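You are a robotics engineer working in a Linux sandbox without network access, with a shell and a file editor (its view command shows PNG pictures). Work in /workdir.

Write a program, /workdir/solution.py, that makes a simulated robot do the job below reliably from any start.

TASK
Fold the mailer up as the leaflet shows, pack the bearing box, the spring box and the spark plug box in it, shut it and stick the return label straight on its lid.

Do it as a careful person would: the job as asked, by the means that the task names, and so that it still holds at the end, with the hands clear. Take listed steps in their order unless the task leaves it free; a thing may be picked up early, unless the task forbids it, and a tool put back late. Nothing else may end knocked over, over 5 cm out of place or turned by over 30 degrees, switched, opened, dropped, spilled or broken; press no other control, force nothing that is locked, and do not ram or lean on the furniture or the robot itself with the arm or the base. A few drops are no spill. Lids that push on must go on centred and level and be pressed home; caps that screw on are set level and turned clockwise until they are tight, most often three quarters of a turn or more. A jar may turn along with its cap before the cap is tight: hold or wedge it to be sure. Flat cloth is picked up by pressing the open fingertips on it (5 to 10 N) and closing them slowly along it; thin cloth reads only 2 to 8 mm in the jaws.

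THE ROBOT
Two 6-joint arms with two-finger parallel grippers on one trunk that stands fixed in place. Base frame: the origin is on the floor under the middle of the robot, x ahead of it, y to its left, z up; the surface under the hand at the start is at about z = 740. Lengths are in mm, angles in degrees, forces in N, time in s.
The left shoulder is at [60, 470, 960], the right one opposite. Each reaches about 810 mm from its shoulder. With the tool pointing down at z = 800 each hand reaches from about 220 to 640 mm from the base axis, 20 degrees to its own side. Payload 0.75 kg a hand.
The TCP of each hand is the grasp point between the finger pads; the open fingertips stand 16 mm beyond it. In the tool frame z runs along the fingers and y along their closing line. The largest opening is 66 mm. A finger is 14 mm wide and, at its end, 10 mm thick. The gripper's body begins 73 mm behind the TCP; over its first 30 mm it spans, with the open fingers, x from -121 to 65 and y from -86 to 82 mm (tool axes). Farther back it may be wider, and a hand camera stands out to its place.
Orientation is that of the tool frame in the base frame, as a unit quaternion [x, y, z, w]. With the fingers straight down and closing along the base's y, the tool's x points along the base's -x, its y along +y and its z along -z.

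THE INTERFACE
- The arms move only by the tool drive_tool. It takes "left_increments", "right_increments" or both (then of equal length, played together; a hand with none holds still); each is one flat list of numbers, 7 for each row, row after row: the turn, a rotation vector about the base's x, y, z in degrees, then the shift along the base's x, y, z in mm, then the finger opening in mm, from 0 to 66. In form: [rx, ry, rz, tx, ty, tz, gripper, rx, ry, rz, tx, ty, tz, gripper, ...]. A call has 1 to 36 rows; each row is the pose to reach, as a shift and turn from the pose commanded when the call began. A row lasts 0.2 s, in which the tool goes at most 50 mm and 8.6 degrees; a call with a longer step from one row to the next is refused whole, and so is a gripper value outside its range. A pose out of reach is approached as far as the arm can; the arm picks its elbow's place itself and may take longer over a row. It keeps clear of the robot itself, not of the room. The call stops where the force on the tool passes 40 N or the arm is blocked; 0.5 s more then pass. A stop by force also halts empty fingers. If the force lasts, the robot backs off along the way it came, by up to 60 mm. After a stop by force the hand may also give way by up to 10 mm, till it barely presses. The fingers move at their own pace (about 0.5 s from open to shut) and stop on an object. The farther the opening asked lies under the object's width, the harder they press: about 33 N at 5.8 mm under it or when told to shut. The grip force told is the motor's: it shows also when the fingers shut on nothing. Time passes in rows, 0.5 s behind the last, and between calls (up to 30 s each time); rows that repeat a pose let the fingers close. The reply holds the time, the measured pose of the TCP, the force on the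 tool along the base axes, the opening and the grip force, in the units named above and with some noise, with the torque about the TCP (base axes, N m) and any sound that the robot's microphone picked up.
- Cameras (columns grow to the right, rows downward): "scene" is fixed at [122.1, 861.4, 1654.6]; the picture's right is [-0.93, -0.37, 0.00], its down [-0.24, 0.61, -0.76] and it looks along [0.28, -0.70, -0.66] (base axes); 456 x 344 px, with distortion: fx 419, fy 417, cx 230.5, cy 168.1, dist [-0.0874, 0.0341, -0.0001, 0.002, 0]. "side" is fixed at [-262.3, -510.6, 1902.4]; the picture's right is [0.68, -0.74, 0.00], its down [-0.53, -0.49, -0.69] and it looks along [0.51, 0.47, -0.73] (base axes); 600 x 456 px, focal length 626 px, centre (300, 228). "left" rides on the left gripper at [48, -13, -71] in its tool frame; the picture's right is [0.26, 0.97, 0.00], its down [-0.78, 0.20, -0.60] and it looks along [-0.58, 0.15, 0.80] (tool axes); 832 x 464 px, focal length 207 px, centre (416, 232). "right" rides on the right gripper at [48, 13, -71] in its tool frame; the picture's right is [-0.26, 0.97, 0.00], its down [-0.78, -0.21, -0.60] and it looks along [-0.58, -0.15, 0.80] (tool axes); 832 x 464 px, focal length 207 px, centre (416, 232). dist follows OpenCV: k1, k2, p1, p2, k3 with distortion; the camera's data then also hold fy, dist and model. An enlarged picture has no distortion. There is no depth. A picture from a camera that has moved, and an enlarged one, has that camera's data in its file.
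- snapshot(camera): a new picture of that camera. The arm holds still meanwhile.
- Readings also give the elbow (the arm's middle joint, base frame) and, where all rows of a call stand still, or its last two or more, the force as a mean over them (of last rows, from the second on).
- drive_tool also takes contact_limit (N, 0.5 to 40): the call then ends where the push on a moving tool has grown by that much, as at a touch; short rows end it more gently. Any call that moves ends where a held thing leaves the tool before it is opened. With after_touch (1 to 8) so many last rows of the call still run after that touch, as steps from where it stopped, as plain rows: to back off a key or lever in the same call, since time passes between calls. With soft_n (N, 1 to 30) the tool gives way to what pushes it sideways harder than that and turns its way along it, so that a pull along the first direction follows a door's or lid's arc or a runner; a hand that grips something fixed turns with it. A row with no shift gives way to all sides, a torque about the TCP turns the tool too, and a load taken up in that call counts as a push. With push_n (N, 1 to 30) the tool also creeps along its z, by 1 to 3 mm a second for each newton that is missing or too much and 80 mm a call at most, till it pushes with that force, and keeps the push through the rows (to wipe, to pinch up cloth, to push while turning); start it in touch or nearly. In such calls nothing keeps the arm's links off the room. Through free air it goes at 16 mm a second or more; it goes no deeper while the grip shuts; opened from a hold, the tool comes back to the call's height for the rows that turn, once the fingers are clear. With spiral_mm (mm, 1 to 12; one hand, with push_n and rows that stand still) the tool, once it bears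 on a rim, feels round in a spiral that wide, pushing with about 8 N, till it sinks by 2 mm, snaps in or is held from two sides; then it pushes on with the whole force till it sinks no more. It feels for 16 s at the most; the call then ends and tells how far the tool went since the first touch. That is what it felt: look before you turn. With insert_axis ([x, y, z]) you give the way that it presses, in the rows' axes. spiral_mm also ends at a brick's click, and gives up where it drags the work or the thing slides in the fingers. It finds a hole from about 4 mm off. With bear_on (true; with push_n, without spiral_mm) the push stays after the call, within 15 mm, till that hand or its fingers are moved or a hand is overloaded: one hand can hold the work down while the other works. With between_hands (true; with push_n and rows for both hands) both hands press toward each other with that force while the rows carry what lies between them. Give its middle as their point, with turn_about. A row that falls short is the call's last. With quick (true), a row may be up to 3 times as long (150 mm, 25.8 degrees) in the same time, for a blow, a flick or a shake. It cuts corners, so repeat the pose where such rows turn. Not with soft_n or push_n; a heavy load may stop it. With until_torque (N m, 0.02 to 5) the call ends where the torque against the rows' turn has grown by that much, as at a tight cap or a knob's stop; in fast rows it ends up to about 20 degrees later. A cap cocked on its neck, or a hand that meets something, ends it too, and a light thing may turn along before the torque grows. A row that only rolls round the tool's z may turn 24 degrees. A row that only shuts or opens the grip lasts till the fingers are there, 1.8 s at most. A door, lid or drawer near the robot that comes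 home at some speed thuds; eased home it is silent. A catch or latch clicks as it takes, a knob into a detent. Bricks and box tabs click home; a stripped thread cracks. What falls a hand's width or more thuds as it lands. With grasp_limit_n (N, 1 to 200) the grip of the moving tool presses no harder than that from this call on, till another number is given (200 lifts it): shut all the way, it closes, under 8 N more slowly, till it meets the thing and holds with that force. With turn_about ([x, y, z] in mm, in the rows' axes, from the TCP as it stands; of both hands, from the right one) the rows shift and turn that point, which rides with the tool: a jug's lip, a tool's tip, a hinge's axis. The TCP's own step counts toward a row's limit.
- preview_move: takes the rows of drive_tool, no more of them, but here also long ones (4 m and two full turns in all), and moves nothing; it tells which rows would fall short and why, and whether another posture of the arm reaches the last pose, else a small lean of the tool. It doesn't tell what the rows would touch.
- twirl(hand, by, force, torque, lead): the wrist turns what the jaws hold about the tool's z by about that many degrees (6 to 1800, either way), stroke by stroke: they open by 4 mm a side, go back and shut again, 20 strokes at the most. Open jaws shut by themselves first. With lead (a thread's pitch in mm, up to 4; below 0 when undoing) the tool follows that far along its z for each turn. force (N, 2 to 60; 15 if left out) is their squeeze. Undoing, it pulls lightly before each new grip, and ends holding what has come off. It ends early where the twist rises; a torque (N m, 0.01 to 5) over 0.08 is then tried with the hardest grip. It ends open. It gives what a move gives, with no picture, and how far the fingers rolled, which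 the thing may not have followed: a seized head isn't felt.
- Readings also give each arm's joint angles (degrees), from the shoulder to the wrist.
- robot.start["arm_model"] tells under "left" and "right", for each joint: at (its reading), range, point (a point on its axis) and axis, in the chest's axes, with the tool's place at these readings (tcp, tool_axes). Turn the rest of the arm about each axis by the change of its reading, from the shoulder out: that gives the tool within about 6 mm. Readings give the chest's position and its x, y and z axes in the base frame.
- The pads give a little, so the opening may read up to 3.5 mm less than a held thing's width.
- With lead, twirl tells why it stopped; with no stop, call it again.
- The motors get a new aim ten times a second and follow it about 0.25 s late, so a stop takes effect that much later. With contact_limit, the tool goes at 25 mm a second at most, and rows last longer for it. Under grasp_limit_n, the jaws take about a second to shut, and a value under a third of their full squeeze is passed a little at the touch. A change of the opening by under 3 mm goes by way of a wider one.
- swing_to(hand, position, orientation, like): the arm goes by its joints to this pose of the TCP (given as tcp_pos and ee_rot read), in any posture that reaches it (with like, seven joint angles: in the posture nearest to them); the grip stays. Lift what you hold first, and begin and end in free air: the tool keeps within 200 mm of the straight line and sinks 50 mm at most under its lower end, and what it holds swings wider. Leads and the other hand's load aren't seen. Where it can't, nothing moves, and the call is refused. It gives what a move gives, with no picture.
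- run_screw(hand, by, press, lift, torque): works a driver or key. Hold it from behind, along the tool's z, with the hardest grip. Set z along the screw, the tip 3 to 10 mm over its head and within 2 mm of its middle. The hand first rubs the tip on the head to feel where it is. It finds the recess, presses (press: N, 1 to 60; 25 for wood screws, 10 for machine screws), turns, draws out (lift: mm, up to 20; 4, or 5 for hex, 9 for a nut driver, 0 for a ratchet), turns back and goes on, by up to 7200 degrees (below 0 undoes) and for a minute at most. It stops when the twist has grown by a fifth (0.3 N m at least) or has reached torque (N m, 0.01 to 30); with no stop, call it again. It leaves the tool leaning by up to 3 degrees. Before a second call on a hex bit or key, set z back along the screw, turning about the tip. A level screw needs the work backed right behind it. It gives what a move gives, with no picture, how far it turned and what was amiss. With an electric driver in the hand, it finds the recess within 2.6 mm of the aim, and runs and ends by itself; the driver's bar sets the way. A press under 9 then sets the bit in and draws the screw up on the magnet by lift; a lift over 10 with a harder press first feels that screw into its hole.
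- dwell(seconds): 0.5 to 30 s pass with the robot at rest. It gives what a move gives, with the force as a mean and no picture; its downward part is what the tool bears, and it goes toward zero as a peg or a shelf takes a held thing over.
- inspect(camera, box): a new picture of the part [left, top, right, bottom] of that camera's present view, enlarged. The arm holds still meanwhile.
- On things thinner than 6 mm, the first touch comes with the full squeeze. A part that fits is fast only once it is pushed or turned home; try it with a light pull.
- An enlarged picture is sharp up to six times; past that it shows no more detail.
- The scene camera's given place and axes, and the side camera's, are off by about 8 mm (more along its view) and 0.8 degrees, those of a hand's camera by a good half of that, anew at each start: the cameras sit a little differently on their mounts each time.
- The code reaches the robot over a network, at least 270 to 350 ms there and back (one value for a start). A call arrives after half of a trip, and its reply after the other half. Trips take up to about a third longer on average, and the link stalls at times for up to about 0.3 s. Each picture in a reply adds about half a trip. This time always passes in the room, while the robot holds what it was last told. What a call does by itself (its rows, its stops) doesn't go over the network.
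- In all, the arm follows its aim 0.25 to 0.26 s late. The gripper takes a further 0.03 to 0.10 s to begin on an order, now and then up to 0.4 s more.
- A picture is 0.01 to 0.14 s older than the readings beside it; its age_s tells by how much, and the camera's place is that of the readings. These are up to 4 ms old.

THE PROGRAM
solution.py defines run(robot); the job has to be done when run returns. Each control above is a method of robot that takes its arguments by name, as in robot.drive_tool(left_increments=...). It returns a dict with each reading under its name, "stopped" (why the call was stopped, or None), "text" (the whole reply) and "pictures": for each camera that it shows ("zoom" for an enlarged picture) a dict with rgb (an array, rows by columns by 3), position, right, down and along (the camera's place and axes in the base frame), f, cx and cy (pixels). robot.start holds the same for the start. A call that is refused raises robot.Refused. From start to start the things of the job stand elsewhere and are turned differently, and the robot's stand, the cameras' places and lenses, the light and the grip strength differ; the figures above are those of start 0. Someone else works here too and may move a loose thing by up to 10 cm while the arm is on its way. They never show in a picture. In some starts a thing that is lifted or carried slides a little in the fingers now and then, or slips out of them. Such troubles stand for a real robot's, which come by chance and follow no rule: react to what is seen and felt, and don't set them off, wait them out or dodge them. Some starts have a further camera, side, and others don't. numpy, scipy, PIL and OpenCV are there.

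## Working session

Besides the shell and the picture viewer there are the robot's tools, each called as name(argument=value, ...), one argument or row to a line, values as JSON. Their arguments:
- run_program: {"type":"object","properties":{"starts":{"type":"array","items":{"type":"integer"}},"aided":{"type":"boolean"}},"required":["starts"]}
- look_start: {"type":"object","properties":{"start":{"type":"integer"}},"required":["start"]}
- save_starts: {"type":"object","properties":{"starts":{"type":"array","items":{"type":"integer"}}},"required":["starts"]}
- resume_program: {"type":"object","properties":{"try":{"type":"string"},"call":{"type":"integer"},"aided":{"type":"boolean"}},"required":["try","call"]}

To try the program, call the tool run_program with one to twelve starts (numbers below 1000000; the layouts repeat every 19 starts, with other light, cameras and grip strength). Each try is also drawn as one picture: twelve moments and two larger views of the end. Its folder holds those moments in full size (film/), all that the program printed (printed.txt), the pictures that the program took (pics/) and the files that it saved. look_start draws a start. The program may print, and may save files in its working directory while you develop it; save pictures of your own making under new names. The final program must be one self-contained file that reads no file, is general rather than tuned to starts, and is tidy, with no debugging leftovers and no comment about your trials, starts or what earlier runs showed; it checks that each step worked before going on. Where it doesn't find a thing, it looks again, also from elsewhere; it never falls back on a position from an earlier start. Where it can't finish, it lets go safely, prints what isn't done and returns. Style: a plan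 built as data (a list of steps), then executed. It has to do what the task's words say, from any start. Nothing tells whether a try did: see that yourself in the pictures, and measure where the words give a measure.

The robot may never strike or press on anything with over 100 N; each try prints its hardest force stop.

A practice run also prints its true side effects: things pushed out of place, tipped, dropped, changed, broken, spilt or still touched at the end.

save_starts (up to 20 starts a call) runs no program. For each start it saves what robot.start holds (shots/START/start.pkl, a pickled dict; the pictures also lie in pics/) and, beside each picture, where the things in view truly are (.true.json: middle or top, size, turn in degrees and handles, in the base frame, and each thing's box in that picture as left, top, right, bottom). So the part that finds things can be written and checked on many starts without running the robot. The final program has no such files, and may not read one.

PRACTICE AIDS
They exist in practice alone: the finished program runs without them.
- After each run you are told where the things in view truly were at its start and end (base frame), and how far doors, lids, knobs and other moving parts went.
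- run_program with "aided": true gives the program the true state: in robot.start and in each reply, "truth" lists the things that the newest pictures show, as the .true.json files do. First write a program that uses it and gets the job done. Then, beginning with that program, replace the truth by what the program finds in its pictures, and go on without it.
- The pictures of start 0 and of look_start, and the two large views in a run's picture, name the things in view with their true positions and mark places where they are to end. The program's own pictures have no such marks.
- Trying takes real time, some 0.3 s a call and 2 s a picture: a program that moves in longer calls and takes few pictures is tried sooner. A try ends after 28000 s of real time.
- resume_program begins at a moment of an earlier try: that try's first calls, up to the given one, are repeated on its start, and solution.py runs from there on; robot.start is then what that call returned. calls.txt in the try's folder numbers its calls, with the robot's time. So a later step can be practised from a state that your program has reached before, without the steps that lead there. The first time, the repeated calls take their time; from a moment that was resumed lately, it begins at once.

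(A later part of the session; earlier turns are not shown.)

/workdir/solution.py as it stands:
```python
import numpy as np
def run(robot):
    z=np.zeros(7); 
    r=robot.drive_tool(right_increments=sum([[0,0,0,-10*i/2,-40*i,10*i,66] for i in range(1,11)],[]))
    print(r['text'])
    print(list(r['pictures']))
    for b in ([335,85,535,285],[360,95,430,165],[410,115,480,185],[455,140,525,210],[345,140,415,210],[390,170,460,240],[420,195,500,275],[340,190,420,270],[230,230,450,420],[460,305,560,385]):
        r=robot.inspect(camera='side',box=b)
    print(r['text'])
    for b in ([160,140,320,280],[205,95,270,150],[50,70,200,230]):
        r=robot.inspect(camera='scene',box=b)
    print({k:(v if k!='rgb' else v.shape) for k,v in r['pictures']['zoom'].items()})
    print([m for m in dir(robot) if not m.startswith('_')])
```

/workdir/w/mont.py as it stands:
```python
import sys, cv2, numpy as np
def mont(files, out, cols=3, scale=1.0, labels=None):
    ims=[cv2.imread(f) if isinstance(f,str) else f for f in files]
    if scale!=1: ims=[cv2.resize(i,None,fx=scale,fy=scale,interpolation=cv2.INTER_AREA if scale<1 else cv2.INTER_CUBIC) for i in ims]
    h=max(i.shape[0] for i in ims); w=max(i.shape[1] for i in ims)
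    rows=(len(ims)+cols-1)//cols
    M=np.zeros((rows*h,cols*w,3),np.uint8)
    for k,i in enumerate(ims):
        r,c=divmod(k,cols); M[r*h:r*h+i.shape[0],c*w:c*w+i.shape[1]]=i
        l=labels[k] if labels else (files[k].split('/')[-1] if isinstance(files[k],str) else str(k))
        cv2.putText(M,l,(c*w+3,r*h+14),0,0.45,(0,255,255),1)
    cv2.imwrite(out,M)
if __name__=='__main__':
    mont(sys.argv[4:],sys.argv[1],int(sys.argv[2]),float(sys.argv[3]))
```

View /workdir/w/a.png

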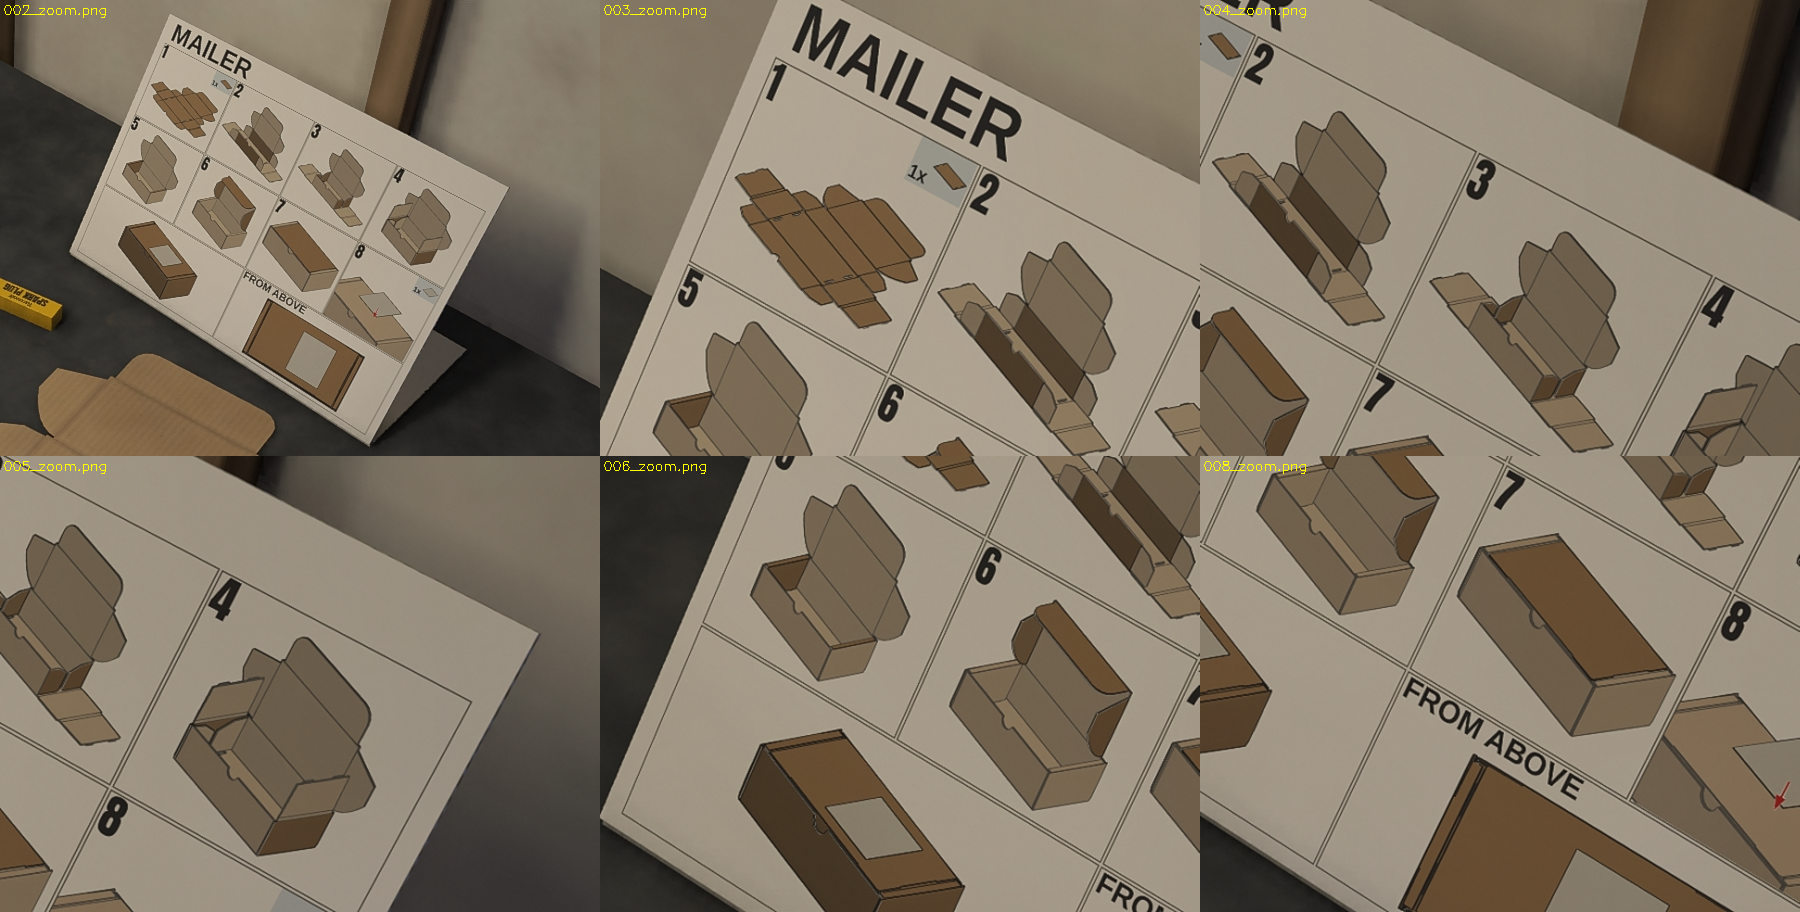

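View /workdir/w/b.png

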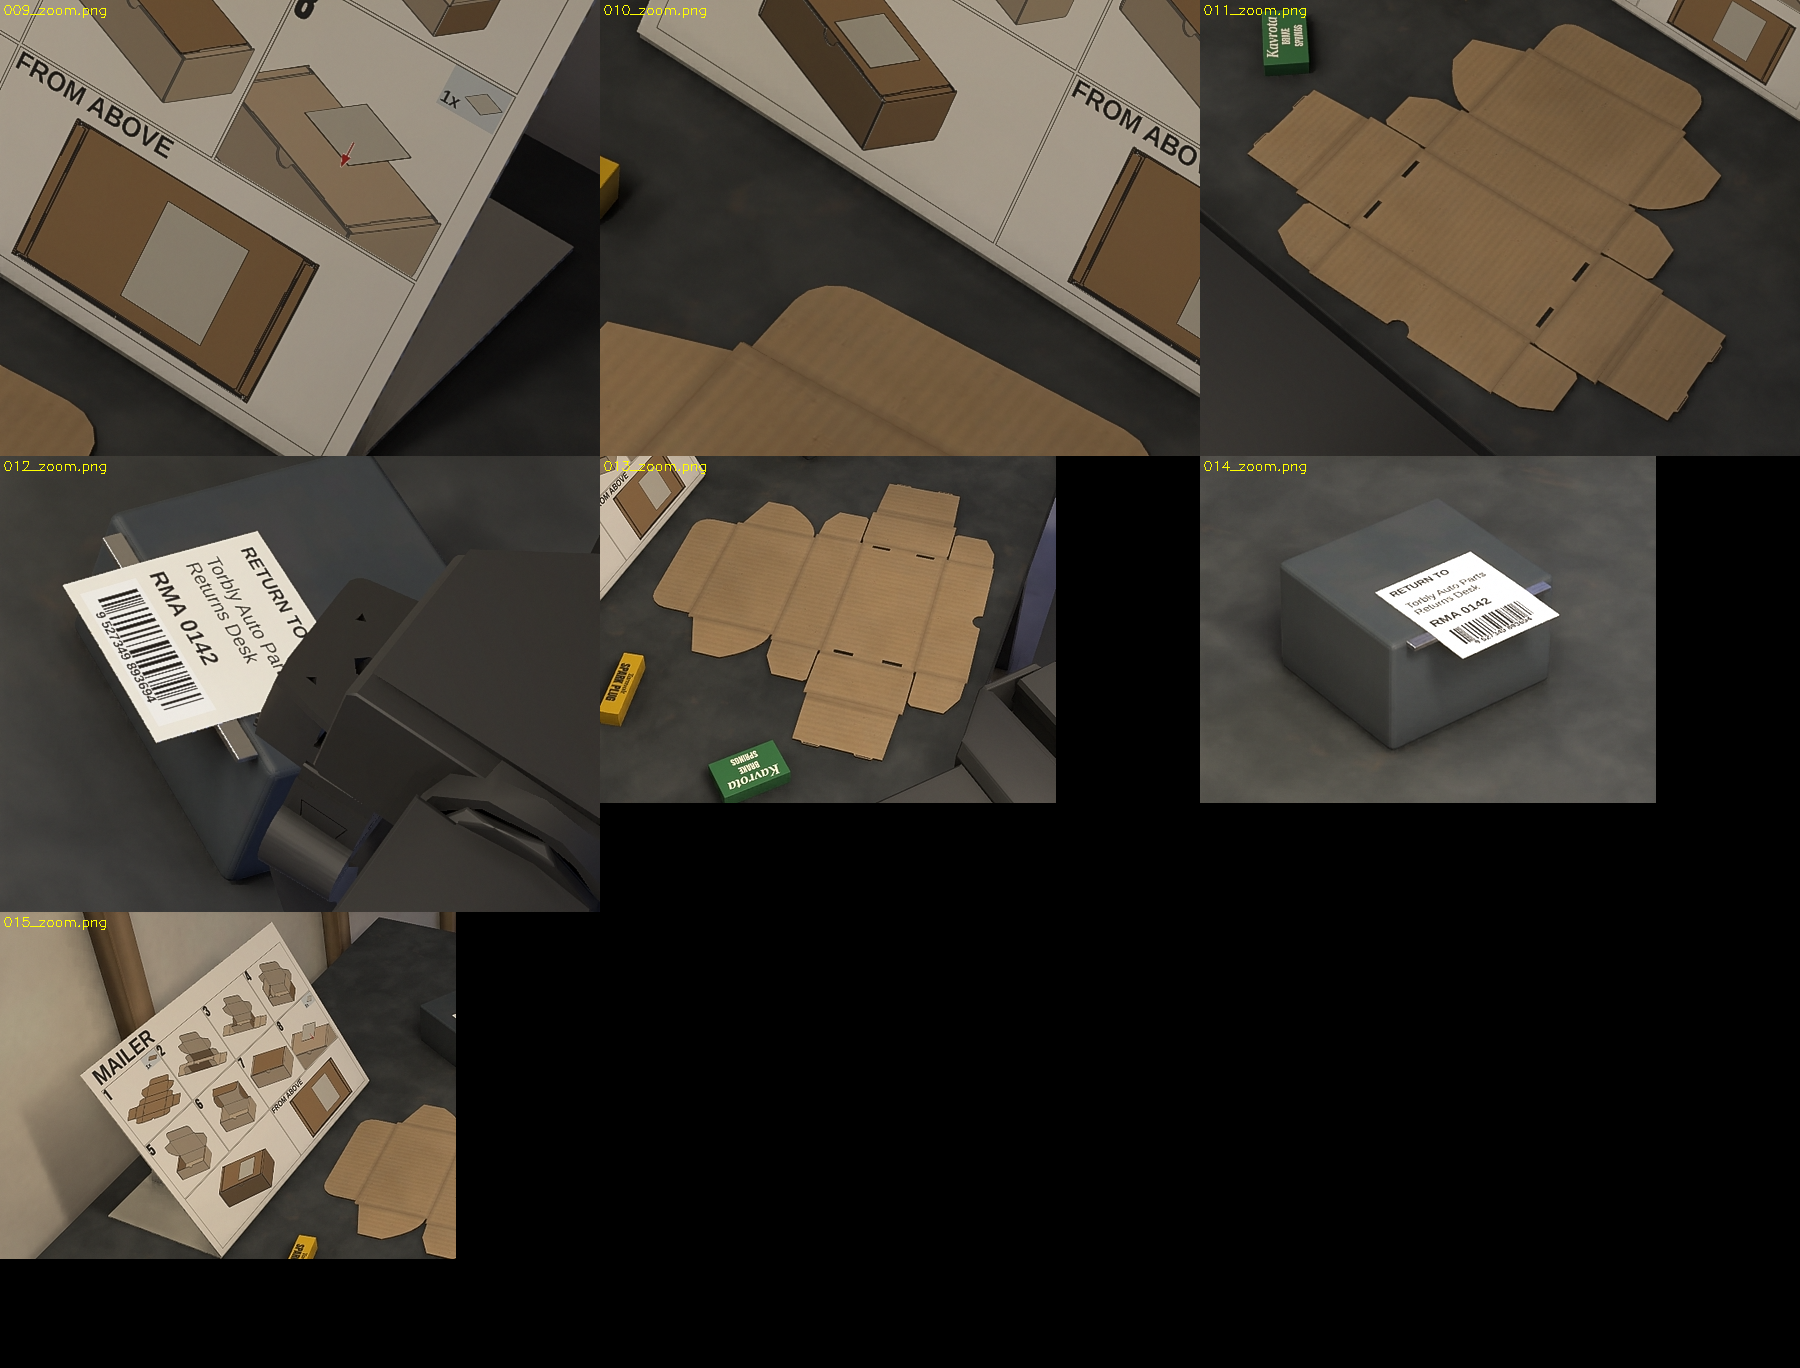

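```bash
cd /workdir && python3 - <<'E'
import json,glob,numpy as np
acc={}
for f in sorted(glob.glob('shots/*/pics/*.true.json')):
    T={t['name']:t for t in json.load(open(f))['things']}
    if 'mailer' not in T: continue
    m=T['mailer']; a=np.radians(m['yaw']); R=np.array([[np.cos(a),np.sin(a),0],[-np.sin(a),np.cos(a),0],[0,0,1]])
    c=np.array(m['centre'])
    for n,t in T.items():
        if n.startswith('mailer'):
            for k in ('centre','pivot','handles','top'):
                if k in t:
                    acc.setdefault((n,k),[]).append(R@(np.array(t[k]).reshape(-1,3)[0]-c))
        else: acc.setdefault((n,'x'),[]).append(np.zeros(3))
for k in sorted(acc): print(k,len(acc[k]),np.round(np.mean(acc[k],0),1))
E
cat > w/geo.py <<'E'
import json,cv2,numpy as np
def load(f):
    d=json.load(open(f[:-4]+'.json')); d['rgb']=cv2.imread(f)[:,:,::-1].copy(); return d
def project(c,P):
    P=np.asarray(P,float)-np.asarray(c['position'],float)
    z=P@np.asarray(c['along']); x=P@np.asarray(c['right'])/z; y=P@np.asarray(c['down'])/z
    if c.get('dist') is not None:
        k1,k2,p1,p2,k3=c['dist']; r2=x*x+y*y; s=1+k1*r2+k2*r2*r2+k3*r2**3
        x,y=x*s+2*p1*x*y+p2*(r2+2*x*x), y*s+p1*(r2+2*y*y)+2*p2*x*y
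    return np.stack([c['cx']+c['f']*x,c['cy']+c.get('fy',c['f'])*y],-1)
def rectify(c,centre,yaw,xr,yr,s):
    a=np.radians(yaw); ex=np.array([np.cos(a),np.sin(a),0]); ey=np.array([-np.sin(a),np.cos(a),0])
    X,Y=np.meshgrid(np.arange(xr[0],xr[1],1/s),np.arange(yr[1],yr[0],-1/s))
    uv=project(c,np.asarray(centre)+X[...,None]*ex+Y[...,None]*ey).astype(np.float32)
    return cv2.remap(c['rgb'],uv[...,0],uv[...,1],cv2.INTER_CUBIC)
E
python3 - <<'E'
import sys; sys.path.insert(0,'/workdir/w')
from geo import *
c=load('/workdir/runs/002_start0/pics/011_zoom.png')
im=rectify(c,[374,-22,743],-84,(-270,270),(-150,320),2.5)
cv2.imwrite('/workdir/w/a.png',im[:,:,::-1])
E
```

```text
('bearing box', 'x') 76 [0. 0. 0.]
('mailer', 'centre') 76 [0. 0. 0.]
('mailer back wall', 'centre') 64 [-0.  88.2  0. ]
('mailer back wall', 'pivot') 64 [-0.  56.6  0. ]
('mailer front wall', 'centre') 60 [  0.3 -87.6   0. ]
('mailer front wall', 'pivot') 60 [  0.1 -56.5   0. ]
('mailer inside', 'top') 76 [0.1 4.  2. ]
('mailer left back ear', 'centre') 44 [-125.    86.6    0. ]
('mailer left back ear', 'handles') 44 [-144.4   82.8    0. ]
('mailer left back ear', 'pivot') 44 [-99.9  88.8   0. ]
('mailer left front ear', 'centre') 28 [-124.6  -87.2    0. ]
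('mailer left front ear', 'handles') 28 [-144.3  -83.3    0. ]
('mailer left front ear', 'pivot') 28 [-99.5 -89.3   0. ]
('mailer left inner wall', 'centre') 48 [-2.042e+02 -2.000e-01  0.000e+00]
('mailer left inner wall', 'handles') 48 [-227.4   -0.5    0. ]
('mailer left inner wall', 'pivot') 48 [-173.2   -0.5    0. ]
('mailer left lid wing', 'centre') 24 [-114.2  175.2    0. ]
('mailer left lid wing', 'handles') 24 [-137.2  186.8    0. ]
('mailer left lid wing', 'pivot') 24 [-91.2 173.2   0. ]
('mailer left outer wall', 'centre') 44 [-135.1    0.     0. ]
('mailer left outer wall', 'pivot') 44 [-1.034e+02 -1.000e-01  0.000e+00]
('mailer left wall top', 'centre') 44 [-169.9   -0.5    0. ]
('mailer left wall top', 'pivot') 44 [-166.3   -0.6    0. ]
('mailer lid', 'centre') 24 [  0.5 174.5   0. ]
('mailer lid', 'pivot') 24 [  0.5 119.5   0. ]
('mailer right back ear', 'centre') 76 [124.9  86.8   0. ]
('mailer right back ear', 'handles') 76 [144.5  83.    0. ]
('mailer right back ear', 'pivot') 76 [99.8 88.9  0. ]
('mailer right front ear', 'centre') 68 [125.2 -86.6   0. ]
('mailer right front ear', 'handles') 68 [144.6 -82.6   0. ]
('mailer right front ear', 'pivot') 68 [100.  -88.5   0. ]
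('mailer right inner wall', 'centre') 60 [204.2   0.    0. ]
('mailer right inner wall', 'handles') 60 [2.275e+02 2.000e-01 0.000e+00]
('mailer right inner wall', 'pivot') 60 [173.1   0.    0. ]
('mailer right lid wing', 'centre') 24 [115.8 174.6   0. ]
('mailer right lid wing', 'handles') 24 [138.5 186.    0. ]
('mailer right lid wing', 'pivot') 24 [ 92.3 172.5   0. ]
('mailer right outer wall', 'centre') 68 [135.2   0.3   0. ]
('mailer right outer wall', 'pivot') 68 [1.034e+02 1.000e-01 0.000e+00]
('mailer right wall top', 'centre') 68 [169.9   0.2   0. ]
('mailer right wall top', 'pivot') 68 [166.2   0.3   0. ]
('mailer tuck flap', 'centre') 16 [  0.9 257.1   0. ]
('mailer tuck flap', 'handles') 16 [  1.  277.4   0. ]
('mailer tuck flap', 'pivot') 16 [  0.9 229.6   0. ]
('return label', 'x') 76 [0. 0. 0.]
('spark plug box', 'x') 76 [0. 0. 0.]
('spring box', 'x') 76 [0. 0. 0.]
```

View /workdir/w/a.png

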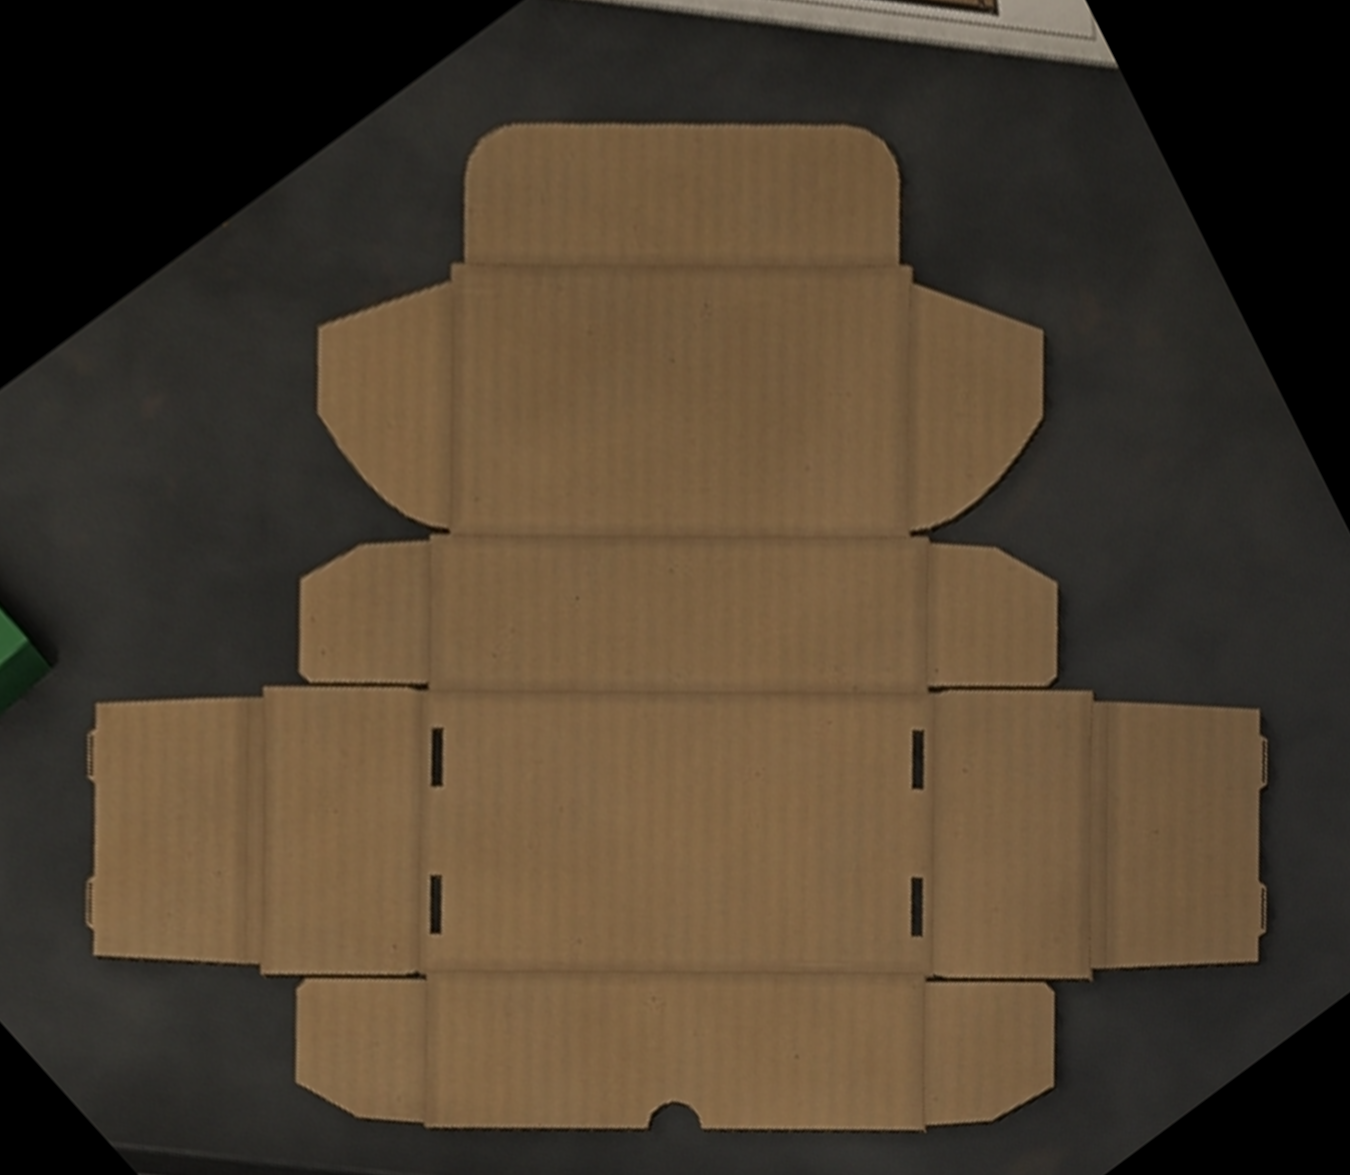

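```bash
cd /workdir && cat > w/lib0.py <<'E'
import numpy as np, cv2, json, pickle, time
from scipy.spatial.transform import Rotation as Rot
np.set_printoptions(precision=1, suppress=True, linewidth=200)
HANDS=('left','right')
def unit(v):
    v=np.asarray(v,float); return v/np.linalg.norm(v)
def rot(axis,deg): return Rot.from_rotvec(unit(axis)*np.radians(deg)).as_matrix()
def rv(R): return np.degrees(Rot.from_matrix(R).as_rotvec())
def tool(z,y):
    z=unit(z); y=np.asarray(y,float); y=unit(y-z*(y@z)); return np.column_stack([np.cross(y,z),y,z])
DOWN=tool([0,0,-1],[0,1,0])
class Bot:
    def __init__(s,robot,state=None):
        s.r=robot; s.last=robot.start; s.log=[]
        s.cmd={h:s.meas(h)+(robot.start[h+'_opening'],) for h in HANDS}
    def meas(s,h):
        return np.array(s.last[h+'_tcp_pos']),Rot.from_quat(s.last[h+'_ee_rot']).as_matrix()
    def rows(s,h,way,v,w):
        p,R,g=s.cmd[h]; out=[]
        for k in way:
            p1=p if k[0] is None else np.asarray(k[0],float); R1=R if k[1] is None else k[1]; g1=g if k[2] is None else k[2]
            d=rv(R1@R.T)
            n=k[3] if len(k)>3 else max(1,int(np.ceil(max(np.linalg.norm(p1-p)/v,np.linalg.norm(d)/w))))
            for i in range(1,n+1):
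                out.append((p+(p1-p)*i/n,Rot.from_rotvec(np.radians(d*i/n)).as_matrix()@R,g1))
            p,R,g=p1,R1,g1
        return out
    def go(s,v=30,w=7,show=True,**kw):
        rows={h:s.rows(h,kw.pop(h),v,w) for h in HANDS if h in kw}
        n=max(map(len,rows.values()))
        for h in rows: rows[h]+= [rows[h][-1]]*(n-len(rows[h]))
        for a in range(0,n,36):
            args={}
            for h in rows:
                p0,R0,_=s.cmd[h]
                args[h+'_increments']=[float(x) for p,R,g in rows[h][a:a+36] for x in (*rv(R@R0.T),*(p-p0),g)]
            s.last=s.r.drive_tool(**args,**kw)
            for h in rows: s.cmd[h]=rows[h][a:a+36][-1]
            if s.last['stopped']:
                print('STOP',s.last['stopped'])
                for h in rows: s.cmd[h]=s.meas(h)+(s.cmd[h][2],)
                break
        if show:
            for h in rows: s.show(h)
            extra=[l for l in s.last['text'].split('\n') if not l.startswith(('left','right','chest','time'))]
            if extra: print('   ',extra)
        return s.last
    def show(s,h):
        p,R=s.meas(h); L=s.last
        print(f"t{L['time']:.1f} {h[0]} p{p} e{p-s.cmd[h][0]} er{rv(R@s.cmd[h][1].T)} F{np.array(L[h+'_force'])} g{L[h+'_opening']}")
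    def snap(s,cam):
        r=s.r.snapshot(camera=cam); s.log.append((s.last,r)); return r
    def zoom(s,cam,P,half):
        c=s.r.start['pictures'][cam] if isinstance(cam,str) else None
        u,v=project(c,P); d=half*c['f']/((np.asarray(P)-c['position'])@c['along'])
        H,W=c['rgb'].shape[:2]; dx=d*W/H
        b=[max(0,u-dx),max(0,v-d),min(W,u+dx),min(H,v+d)]
        return s.r.inspect(camera=cam,box=[int(round(x)) for x in b])
def project(c,P):
    P=np.asarray(P,float)-np.asarray(c['position'],float)
    z=P@np.asarray(c['along']); x=P@np.asarray(c['right'])/z; y=P@np.asarray(c['down'])/z
    if c.get('dist') is not None:
        k1,k2,p1,p2,k3=c['dist']; r2=x*x+y*y; s=1+k1*r2+k2*r2*r2+k3*r2**3
        x,y=x*s+2*p1*x*y+p2*(r2+2*x*x), y*s+p1*(r2+2*y*y)+2*p2*x*y
    return np.stack([c['cx']+c['f']*x,c['cy']+c.get('fy',c['f'])*y],-1)
E
cat > w/exp.py <<'E'
def run(robot):
    import os
    print(os.getcwd(), os.path.exists('/workdir/w/lib0.py'))
    b=Bot(robot)
    c=robot.start['pictures']['scene']
    P=np.array([380,-150,1000.])
    al=unit(P-c['position'])
    z=unit(np.array([0,0,-1.])-al*(al@[0,0,-1]))
    side=np.cross(al,z)
    for y,g in ((al,66),(side,66),(side,0),(-al,0),(-side,0)):
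        R=tool(z,y)
        try:
            r=robot.swing_to(hand='right',position=list(P),orientation=list(Rot.from_matrix(R).as_quat()))
        except robot.Refused as e:
            print('refused',e); continue
        b.last=r; b.cmd['right']=(P,R,b.cmd['right'][2])
        b.go(right=[(None,None,g,4)]); print(b.last['right_joint angles'])
        b.zoom('scene',P-z*90,140)
        b.zoom('scene',P-z*30,60)
        b.snap('right')
E
cat w/lib0.py w/exp.py > solution.py
```

```text
(no output)
```

run_program(
  starts=[0],
)

```text
start 0: the program ran to its end; ended at 30 s after 25 calls; force stops 0; side effects: none; picture: runs/003_start0/film.png
truly, at the start (base frame, mm): mailer middle [374.0, -22.0, 741.0], turned -84.0 degrees; bearing box middle [595.0, 392.0, 749.0], turned -48.0 degrees; mailer inside top [378.0, -21.0, 743.0], turned -84.0 degrees; spring box middle [424.0, 280.0, 749.0], turned 48.0 degrees; spark plug box middle [605.0, 232.0, 751.0], turned 101.0 degrees; return label middle [554.0, -312.0, 815.0], turned -120.0 degrees; mailer front wall middle [287.0, -30.0, 741.0], turned to 0.0 degrees (shut 90.0, open 0.0); mailer right outer wall middle [388.0, -156.0, 741.0], turned to -0.0 degrees (shut 90.0, open 0.0); mailer right front ear middle [300.0, -155.0, 741.0], turned to -0.0 degrees (shut 90.0, open 0.0); mailer right wall top middle [391.0, -191.0, 741.0], turned to 0.0 degrees (shut 90.0, open 0.0); mailer back wall middle [462.0, -13.0, 741.0], turned to -0.0 degrees (shut 90.0, open 0.0); mailer right back ear middle [473.0, -138.0, 741.0], turned to 0.0 degrees (shut 90.0, open 0.0); mailer right inner wall middle [394.0, -225.0, 741.0], turned to 0.0 degrees (shut 90.0, open 0.0); mailer left front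 ear middle [276.0, 94.0, 741.0], turned to -0.0 degrees (shut 90.0, open 0.0); mailer left outer wall middle [361.0, 113.0, 741.0], turned to -0.0 degrees (shut 90.0, open 0.0); mailer left back ear middle [448.0, 111.0, 741.0], turned to 0.0 degrees (shut 90.0, open 0.0)
truly, at the end (base frame, mm): mailer middle [374.0, -22.0, 741.0], turned -84.0 degrees; bearing box middle [595.0, 392.0, 749.0], turned -48.0 degrees; mailer inside top [378.0, -21.0, 743.0], turned -84.0 degrees; spring box middle [424.0, 280.0, 749.0], turned 48.0 degrees; spark plug box middle [605.0, 232.0, 751.0], turned 101.0 degrees; return label middle [554.0, -312.0, 815.0], turned -120.0 degrees; mailer right outer wall middle [388.0, -156.0, 741.0], turned to -0.0 degrees (shut 90.0, open 0.0); mailer right wall top middle [391.0, -191.0, 741.0], turned to 0.0 degrees (shut 90.0, open 0.0); mailer right inner wall middle [394.0, -225.0, 741.0], turned to 0.0 degrees (shut 90.0, open 0.0); mailer right front ear middle [300.0, -155.0, 741.0], turned to -0.0 degrees (shut 90.0, open 0.0); mailer right back ear middle [473.0, -138.0, 741.0], turned to 0.0 degrees (shut 90.0, open 0.0); mailer front wall middle [287.0, -30.0, 741.0], turned to 0.0 degrees (shut 90.0, open 0.0); mailer back wall middle [462.0, -13.0, 741.0], turned to -0.0 degrees (shut 90.0, open 0.0); mailer right lid wing middle [560.0, -119.0, 741.0], turned to 0.0 degrees (shut 90.0, open 0.0); mailer lid middle [548.0, -5.0, 741.0], turned to -0.0 degrees (shut 90.0, open 0.0); label feeder middle [591.0, -334.0, 777.0], turned -120.0 degrees
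truly, parts that move: mailer front wall turns from 90 (shut) to 0 (open) degrees: 0 at the start, 0 to 0 on the way, 0 at the end; mailer right outer wall turns from 90 (shut) to 0 (open) degrees: -0 at the start, -0 to -0 on the way, -0 at the end; mailer right front ear turns from 90 (shut) to 0 (open) degrees: -0 at the start, -0 to -0 on the way, -0 at the end; mailer right wall top turns from 90 (shut) to 0 (open) degrees: 0 at the start, 0 to 0 on the way, 0 at the end; mailer back wall turns from 90 (shut) to 0 (open) degrees: -0 at the start, -0 to -0 on the way, -0 at the end; mailer right back ear turns from 90 (shut) to 0 (open) degrees: 0 at the start, 0 to 0 on the way, 0 at the end; mailer right inner wall turns from 90 (shut) to 0 (open) degrees: 0 at the start, 0 to 0 on the way, 0 at the end; mailer left front ear turns from 90 (shut) to 0 (open) degrees: -0 at the start, -0 to -0 on the way, -0 at the end
/workdir/runs/003_start0 True
t5.5 r p[ 380.3 -149.1  982.9] e[  0.3   0.9 -17.1] er[-1.5  1.9  0.3] F[ 7.1  4.6 -0.7] g66.0
[32.3, 13.7, 0.0, 92.5, 32.6, 68.9, -172.4]
t13.2 r p[ 379.7 -150.1  983. ] e[ -0.3  -0.1 -17. ] er[-1.4  1.6  0.1] F[ 1.6  2.4 -1.7] g66.0
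[32.2, 13.3, 0.0, 93.0, 32.6, 68.6, 97.5]
t17.7 r p[ 379.9 -150.4  984. ] e[ -0.1  -0.4 -16. ] er[-1.4  1.6  0.1] F[ 1.6  1.1 -1.8] g0.0
[32.2, 13.2, 0.0, 92.9, 32.6, 68.6, 97.6]
t22.9 r p[ 380.1 -150.5  984.6] e[  0.1  -0.5 -15.4] er[-1.4  1.7 -0.4] F[4.2 3.6 1.3] g0.0
[32.1, 13.1, 0.0, 93.0, 32.6, 68.6, 7.9]
t28.3 r p[ 379.8 -150.5  985.4] e[ -0.2  -0.5 -14.6] er[-1.2  1.5 -0.1] F[ 2.6  1.3 -0.8] g0.0
[32.1, 13.0, 0.0, 93.0, 32.7, 68.7, -82.4]
```

```bash
cd /workdir; D=$(ls -d runs/* | tail -1); ls $D/pics | grep png | tr '\n' ' '; python3 w/mont.py w/a.png 4 1 $(ls $D/pics/*zoom*.png)
```

```text
000_left.png 000_right.png 000_scene.png 000_side.png 004_zoom.png 005_zoom.png 006_right.png 010_zoom.png 011_zoom.png 012_right.png 016_zoom.png 017_zoom.png 018_right.png 022_zoom.png 023_zoom.png 024_right.png 028_zoom.png 029_zoom.png 030_right.png 
```

View /workdir/w/a.png

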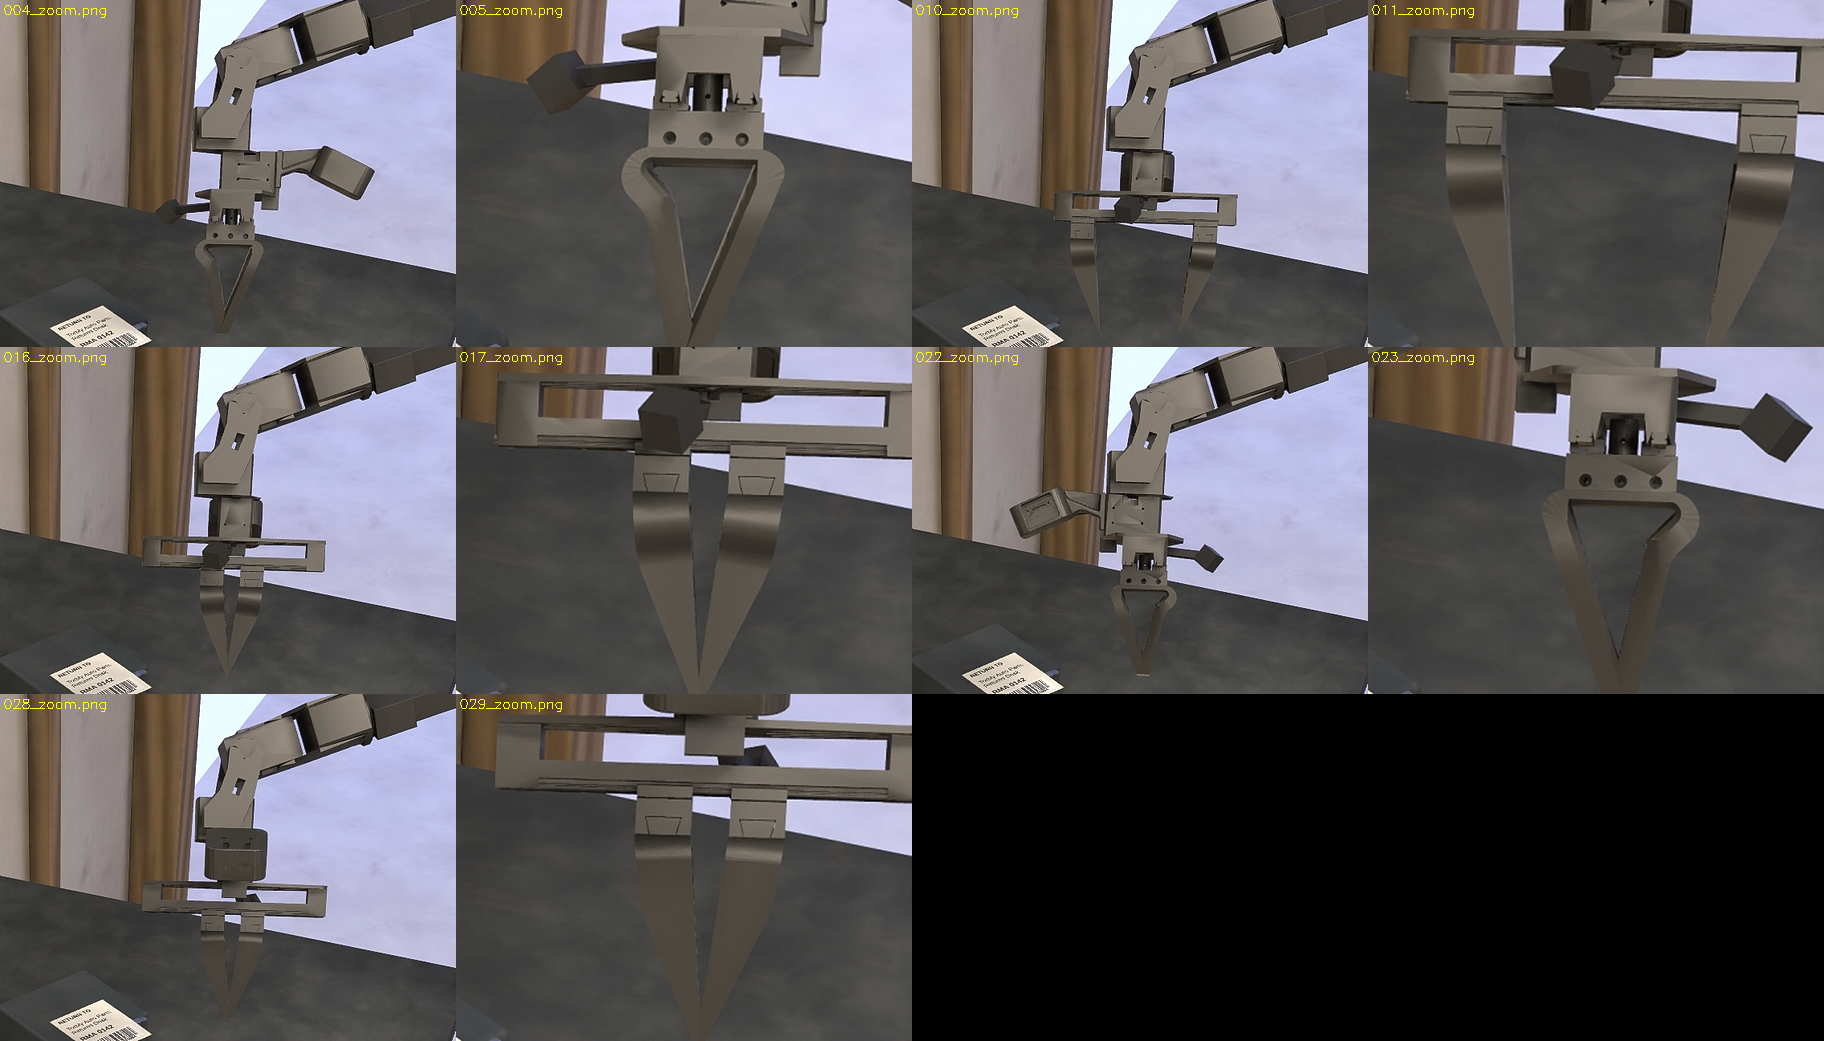

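```bash
cd /workdir && cat >> w/lib0.py <<'E'
class Frame:
    def __init__(s,c,yaw,z=740):
        s.o=np.array([c[0],c[1],z],float); s.R=rot([0,0,1],yaw)
    def p(s,*x): return s.o+s.R@np.array(x,float).ravel()
    def v(s,*x): return s.R@np.array(x,float).ravel()
    def inv(s,p): return s.R.T@(np.asarray(p)-s.o)
def truth(r): return {t['name']:t for t in r.get('truth',[])}
SEEN={}
def angles(b,cams=('side',),P=None,half=220):
    T={}
    for c in cams:
        r=b.zoom(c,P,half) if (P is not None and c in('side','scene')) else b.snap(c)
        T.update(truth(r))
    SEEN.update(T)
    ab=lambda n:''.join(w[0] for w in n.split()[1:])
    print('   ',' '.join(f"{ab(n)}={t['now']:.0f}" for n,t in sorted(T.items()) if 'now' in t), {k:T['mailer'][k] for k in('centre','yaw','tilt')} if 'mailer' in T else '')
    return T
TIP=16
def tip(p,R,g=0,side=0):
    "TCP that puts the given fingertip at p"
    return np.asarray(p)-R[:,2]*TIP-R[:,1]*side*g/2
class Bot2(Bot):
    def __init__(s,robot):
        super().__init__(robot); s.off={h:(np.zeros(3),np.eye(3)) for h in HANDS}
    def to(s,fix=0,**kw):
        goal={h:kw[h][-1] for h in HANDS if h in kw}
        def conv(h,way): return [(None if k[0] is None else k[0]+s.off[h][0],None if k[1] is None else s.off[h][1]@k[1],*k[2:]) for k in way]
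        k2=dict(kw)
        for h in goal: k2[h]=conv(h,kw[h])
        s.go(**k2,show=False)
        for i in range(fix):
            for h,k in goal.items():
                p,R=s.meas(h); s.off[h]=(s.cmd[h][0]-p,s.cmd[h][1]@R.T)
            s.go(**{h:conv(h,[k[:3]+(2,)]) for h,k in goal.items()},show=False)
        for h,k in goal.items():
            p,R=s.meas(h); L=s.last
            print(f"t{L['time']:.1f} {h[0]} p{p} e{p-k[0] if k[0] is not None else ''} er{rv(R@k[1].T) if k[1] is not None else ''} F{np.array(L[h+'_force'])} g{L[h+'_opening']} off{s.off[h][0]}")
        extra=[l for l in s.last['text'].split('\n') if not l.startswith(('left','right','chest','time'))]
        if extra: print('   ',extra)
E
cat > w/exp.py <<'E'
def run(robot):
    b=Bot2(robot)
    T=truth(robot.start); M=Frame(T['mailer']['centre'],T['mailer']['yaw'])
    RL=tool(M.v(.4,0,-1),M.v(0,1,0))
    if RL[2,0]>0: RL=tool(M.v(.4,0,-1),M.v(0,-1,0))
    el=np.radians(40)
    RR=tool(M.v(-np.cos(el),0,-np.sin(el)),[0,0,1])
    print(RR, RL)
    lo=-1
    b.to(left=[(tip(M.p(-30,0,200),RL),RL,0),(tip(M.p(-30,0,25),RL),RL,0)],right=[(tip(M.p(260,0,200),RR,66,lo),RR,66),(tip(M.p(260,0,25),RR,66,lo),RR,66)],fix=2)
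    print(b.last['left_joint angles'],b.last['right_joint angles'])
    b.snap('left'); b.snap('right')
    for z in (10,5,0,-5,-10,-15):
        b.to(left=[(tip(M.p(-30,0,z),RL),RL,0,2)],right=[(tip(M.p(260,0,z),RR,66,lo),RR,66,2)])
        if z in(10,-5): b.zoom('side',M.p(250,0,0),60)
    z=-6
    for x in (250,240,230,220,210,200):
        b.to(right=[(tip(M.p(x,0,z),RR,66,lo),RR,66,3)])
        angles(b,P=M.p(200,0,0),half=100)
    b.snap('right')
E
cat w/lib0.py w/exp.py > solution.py
cat > w/last.sh <<'E'
#!/bin/bash
# usage: last.sh cols scale pattern
cd /workdir; D=$(ls -d runs/* | tail -1); python3 w/mont.py w/a.png ${1:-4} ${2:-1} $(ls $D/pics/*.png | grep -v 000_ | grep -E "${3:-.}")
E
chmod +x w/last.sh
```

```text
(no output)
```

run_program(
  starts=[0],
  aided=true,
)

```text
start 0: the program ran to its end; ended at 32 s after 26 calls; force stops 8, the hardest at 62 N; side effects: return box is still touched; picture: runs/004_start0/film.png
truly, at the start (base frame, mm): mailer middle [374.0, -22.0, 741.0], turned -84.0 degrees; bearing box middle [595.0, 392.0, 749.0], turned -48.0 degrees; mailer inside top [378.0, -21.0, 743.0], turned -84.0 degrees; spring box middle [424.0, 280.0, 749.0], turned 48.0 degrees; spark plug box middle [605.0, 232.0, 751.0], turned 101.0 degrees; return label middle [554.0, -312.0, 815.0], turned -120.0 degrees; mailer front wall middle [287.0, -30.0, 741.0], turned to 0.0 degrees (shut 90.0, open 0.0); mailer right outer wall middle [388.0, -156.0, 741.0], turned to -0.0 degrees (shut 90.0, open 0.0); mailer right front ear middle [300.0, -155.0, 741.0], turned to -0.0 degrees (shut 90.0, open 0.0); mailer right wall top middle [391.0, -191.0, 741.0], turned to 0.0 degrees (shut 90.0, open 0.0); mailer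 back wall middle [462.0, -13.0, 741.0], turned to -0.0 degrees (shut 90.0, open 0.0); mailer right back ear middle [473.0, -138.0, 741.0], turned to 0.0 degrees (shut 90.0, open 0.0); mailer right inner wall middle [394.0, -225.0, 741.0], turned to 0.0 degrees (shut 90.0, open 0.0); mailer left front ear middle [276.0, 94.0, 741.0], turned to -0.0 degrees (shut 90.0, open 0.0); mailer left outer wall middle [361.0, 113.0, 741.0], turned to -0.0 degrees (shut 90.0, open 0.0); mailer left back ear middle [448.0, 111.0, 741.0], turned to 0.0 degrees (shut 90.0, open 0.0)
truly, at the end (base frame, mm): mailer middle [380.0, -30.0, 741.0], turned -84.0 degrees; bearing box middle [595.0, 392.0, 749.0], turned -48.0 degrees; mailer inside top [384.0, -30.0, 743.0], turned -84.0 degrees; spring box middle [424.0, 280.0, 749.0], turned 48.0 degrees; spark plug box middle [605.0, 232.0, 751.0], turned 101.0 degrees; return label middle [554.0, -312.0, 815.0], turned -120.0 degrees; mailer right inner wall middle [401.0, -233.0, 742.0], turned to -0.0 degrees (shut 90.0, open 0.0); mailer right wall top middle [398.0, -199.0, 742.0], turned to 0.0 degrees (shut 90.0, open 0.0); mailer back wall middle [468.0, -21.0, 741.0], turned to 0.0 degrees (shut 90.0, open 0.0); mailer left outer wall middle [366.0, 104.0, 742.0], turned to 0.0 degrees (shut 90.0, open 0.0); mailer front wall middle [293.0, -39.0, 742.0], turned to 0.1 degrees (shut 90.0, open 0.0); mailer right outer wall middle [394.0, -164.0, 742.0], turned to 0.0 degrees (shut 90.0, open 0.0); mailer left back ear middle [453.0, 103.0, 742.0], turned to 0.0 degrees (shut 90.0, open 0.0); mailer left front ear middle [281.0, 85.0, 742.0], turned to 0.0 degrees (shut 90.0, open 0.0); mailer left wall top middle [363.0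, 139.0, 742.0], turned to -0.0 degrees (shut 90.0, open 0.0); mailer right back ear middle [479.0, -146.0, 742.0], turned to 0.0 degrees (shut 90.0, open 0.0)
truly, parts that move: mailer front wall turns from 90 (shut) to 0 (open) degrees: 0 at the start, 0 to 0.1 on the way, 0.1 at the end; mailer right outer wall turns from 90 (shut) to 0 (open) degrees: -0 at the start, -0 to -0 on the way, 0 at the end; mailer right front ear turns from 90 (shut) to 0 (open) degrees: -0 at the start, -0 to -0 on the way, 0 at the end; mailer right wall top turns from 90 (shut) to 0 (open) degrees: 0 at the start, 0 to 0 on the way, 0 at the end; mailer back wall turns from 90 (shut) to 0 (open) degrees: -0 at the start, -0 to -0 on the way, 0 at the end; mailer right back ear turns from 90 (shut) to 0 (open) degrees: 0 at the start, 0 to 0 on the way, 0 at the end; mailer right inner wall turns from 90 (shut) to 0 (open) degrees: 0 at the start, 0 to 0 on the way, -0 at the end; mailer left front ear turns from 90 (shut) to 0 (open) degrees: -0 at the start, -0 to -0 on the way, 0 at the end
 [380.0, -30.0, 741.0], 'yaw': -84.0, 'tilt': 0}
STOP stopped in row 3 (right hand): the force on the tool passed its limit at 47 N (the readings are from after the stop); the commanded pose is now the measured one
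t25.3 r p[ 401.5 -272.3  781.1] e[  4.4 -30.5  11.5] er[-0.7  2.1 -1.7] F[-1.   0.7  5. ] g65.4 off[ 4.2  0.9 -7.8]
    ['stops so far: 5, the hardest at 62 N', 'stopped in row 3 (right hand): the force on the tool passed its limit at 47 N (the readings are from after the stop); the commanded pose is now the measured one']
    bw=0 fw=0 lbe=0 lfe=0 low=0 lwt=-0 rfe=0 riw=0 row=0 rwt=0 {'centre': [380.0, -30.0, 741.0], 'yaw': -84.0, 'tilt': 0}
STOP stopped in row 3 (right hand): the force on the tool passed its limit at 47 N (the readings are from after the stop); the commanded pose is now the measured one
t27.1 r p[ 402.  -271.7  781. ] e[  5.9 -39.8  11.4] er[-0.9  2.5 -2.3] F[-1.5 -0.1  5.1] g65.4 off[ 4.2  0.9 -7.8]
    ['stops so far: 6, the hardest at 62 N', 'stopped in row 3 (right hand): the force on the tool passed its limit at 47 N (the readings are from after the stop); the commanded pose is now the measured one']
    bw=0 fw=0 lbe=0 lfe=0 low=0 lwt=-0 rfe=0 riw=0 row=0 rwt=0 {'centre': [380.0, -30.0, 741.0], 'yaw': -84.0, 'tilt': 0}
STOP stopped in row 3 (right hand): the force on the tool passed its limit at 59 N (the readings are from after the stop); the commanded pose is now the measured one
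t29.0 r p[ 405.3 -265.5  781.1] e[ 10.3 -43.6  11.5] er[-1.2  1.9 -2.6] F[1.  1.  0.6] g65.8 off[ 4.2  0.9 -7.8]
    ['stops so far: 7, the hardest at 62 N', 'stopped in row 3 (right hand): the force on the tool passed its limit at 59 N (the readings are from after the stop); the commanded pose is now the measured one']
    bw=-0 fw=0 lbe=0 lfe=0 low=0 lwt=-0 rbe=0 riw=0 row=0 rwt=0 {'centre': [380.0, -30.0, 741.0], 'yaw': -84.0, 'tilt': 0}
STOP stopped in row 3 (right hand): the force on the tool passed its limit at 58 N (the readings are from after the stop); the commanded pose is now the measured one
t30.9 r p[ 406.1 -266.   781.2] e[ 12.1 -54.   11.6] er[-1.3  2.3 -3.4] F[-0.6  1.2  0.6] g65.9 off[ 4.2  0.9 -7.8]
    ['stops so far: 8, the hardest at 62 N', 'stopped in row 3 (right hand): the force on the tool passed its limit at 58 N (the readings are from after the stop); the commanded pose is now the measured one']
    bw=0 fw=0 lbe=0 lfe=0 low=0 lwt=-0 rbe=0 riw=-0 row=0 rwt=0 {'centre': [380.0, -30.0, 741.0], 'yaw': -84.0, 'tilt': 0}
```

```bash
cd /workdir && w/last.sh 4 0.6
```

```text
(no output)
```

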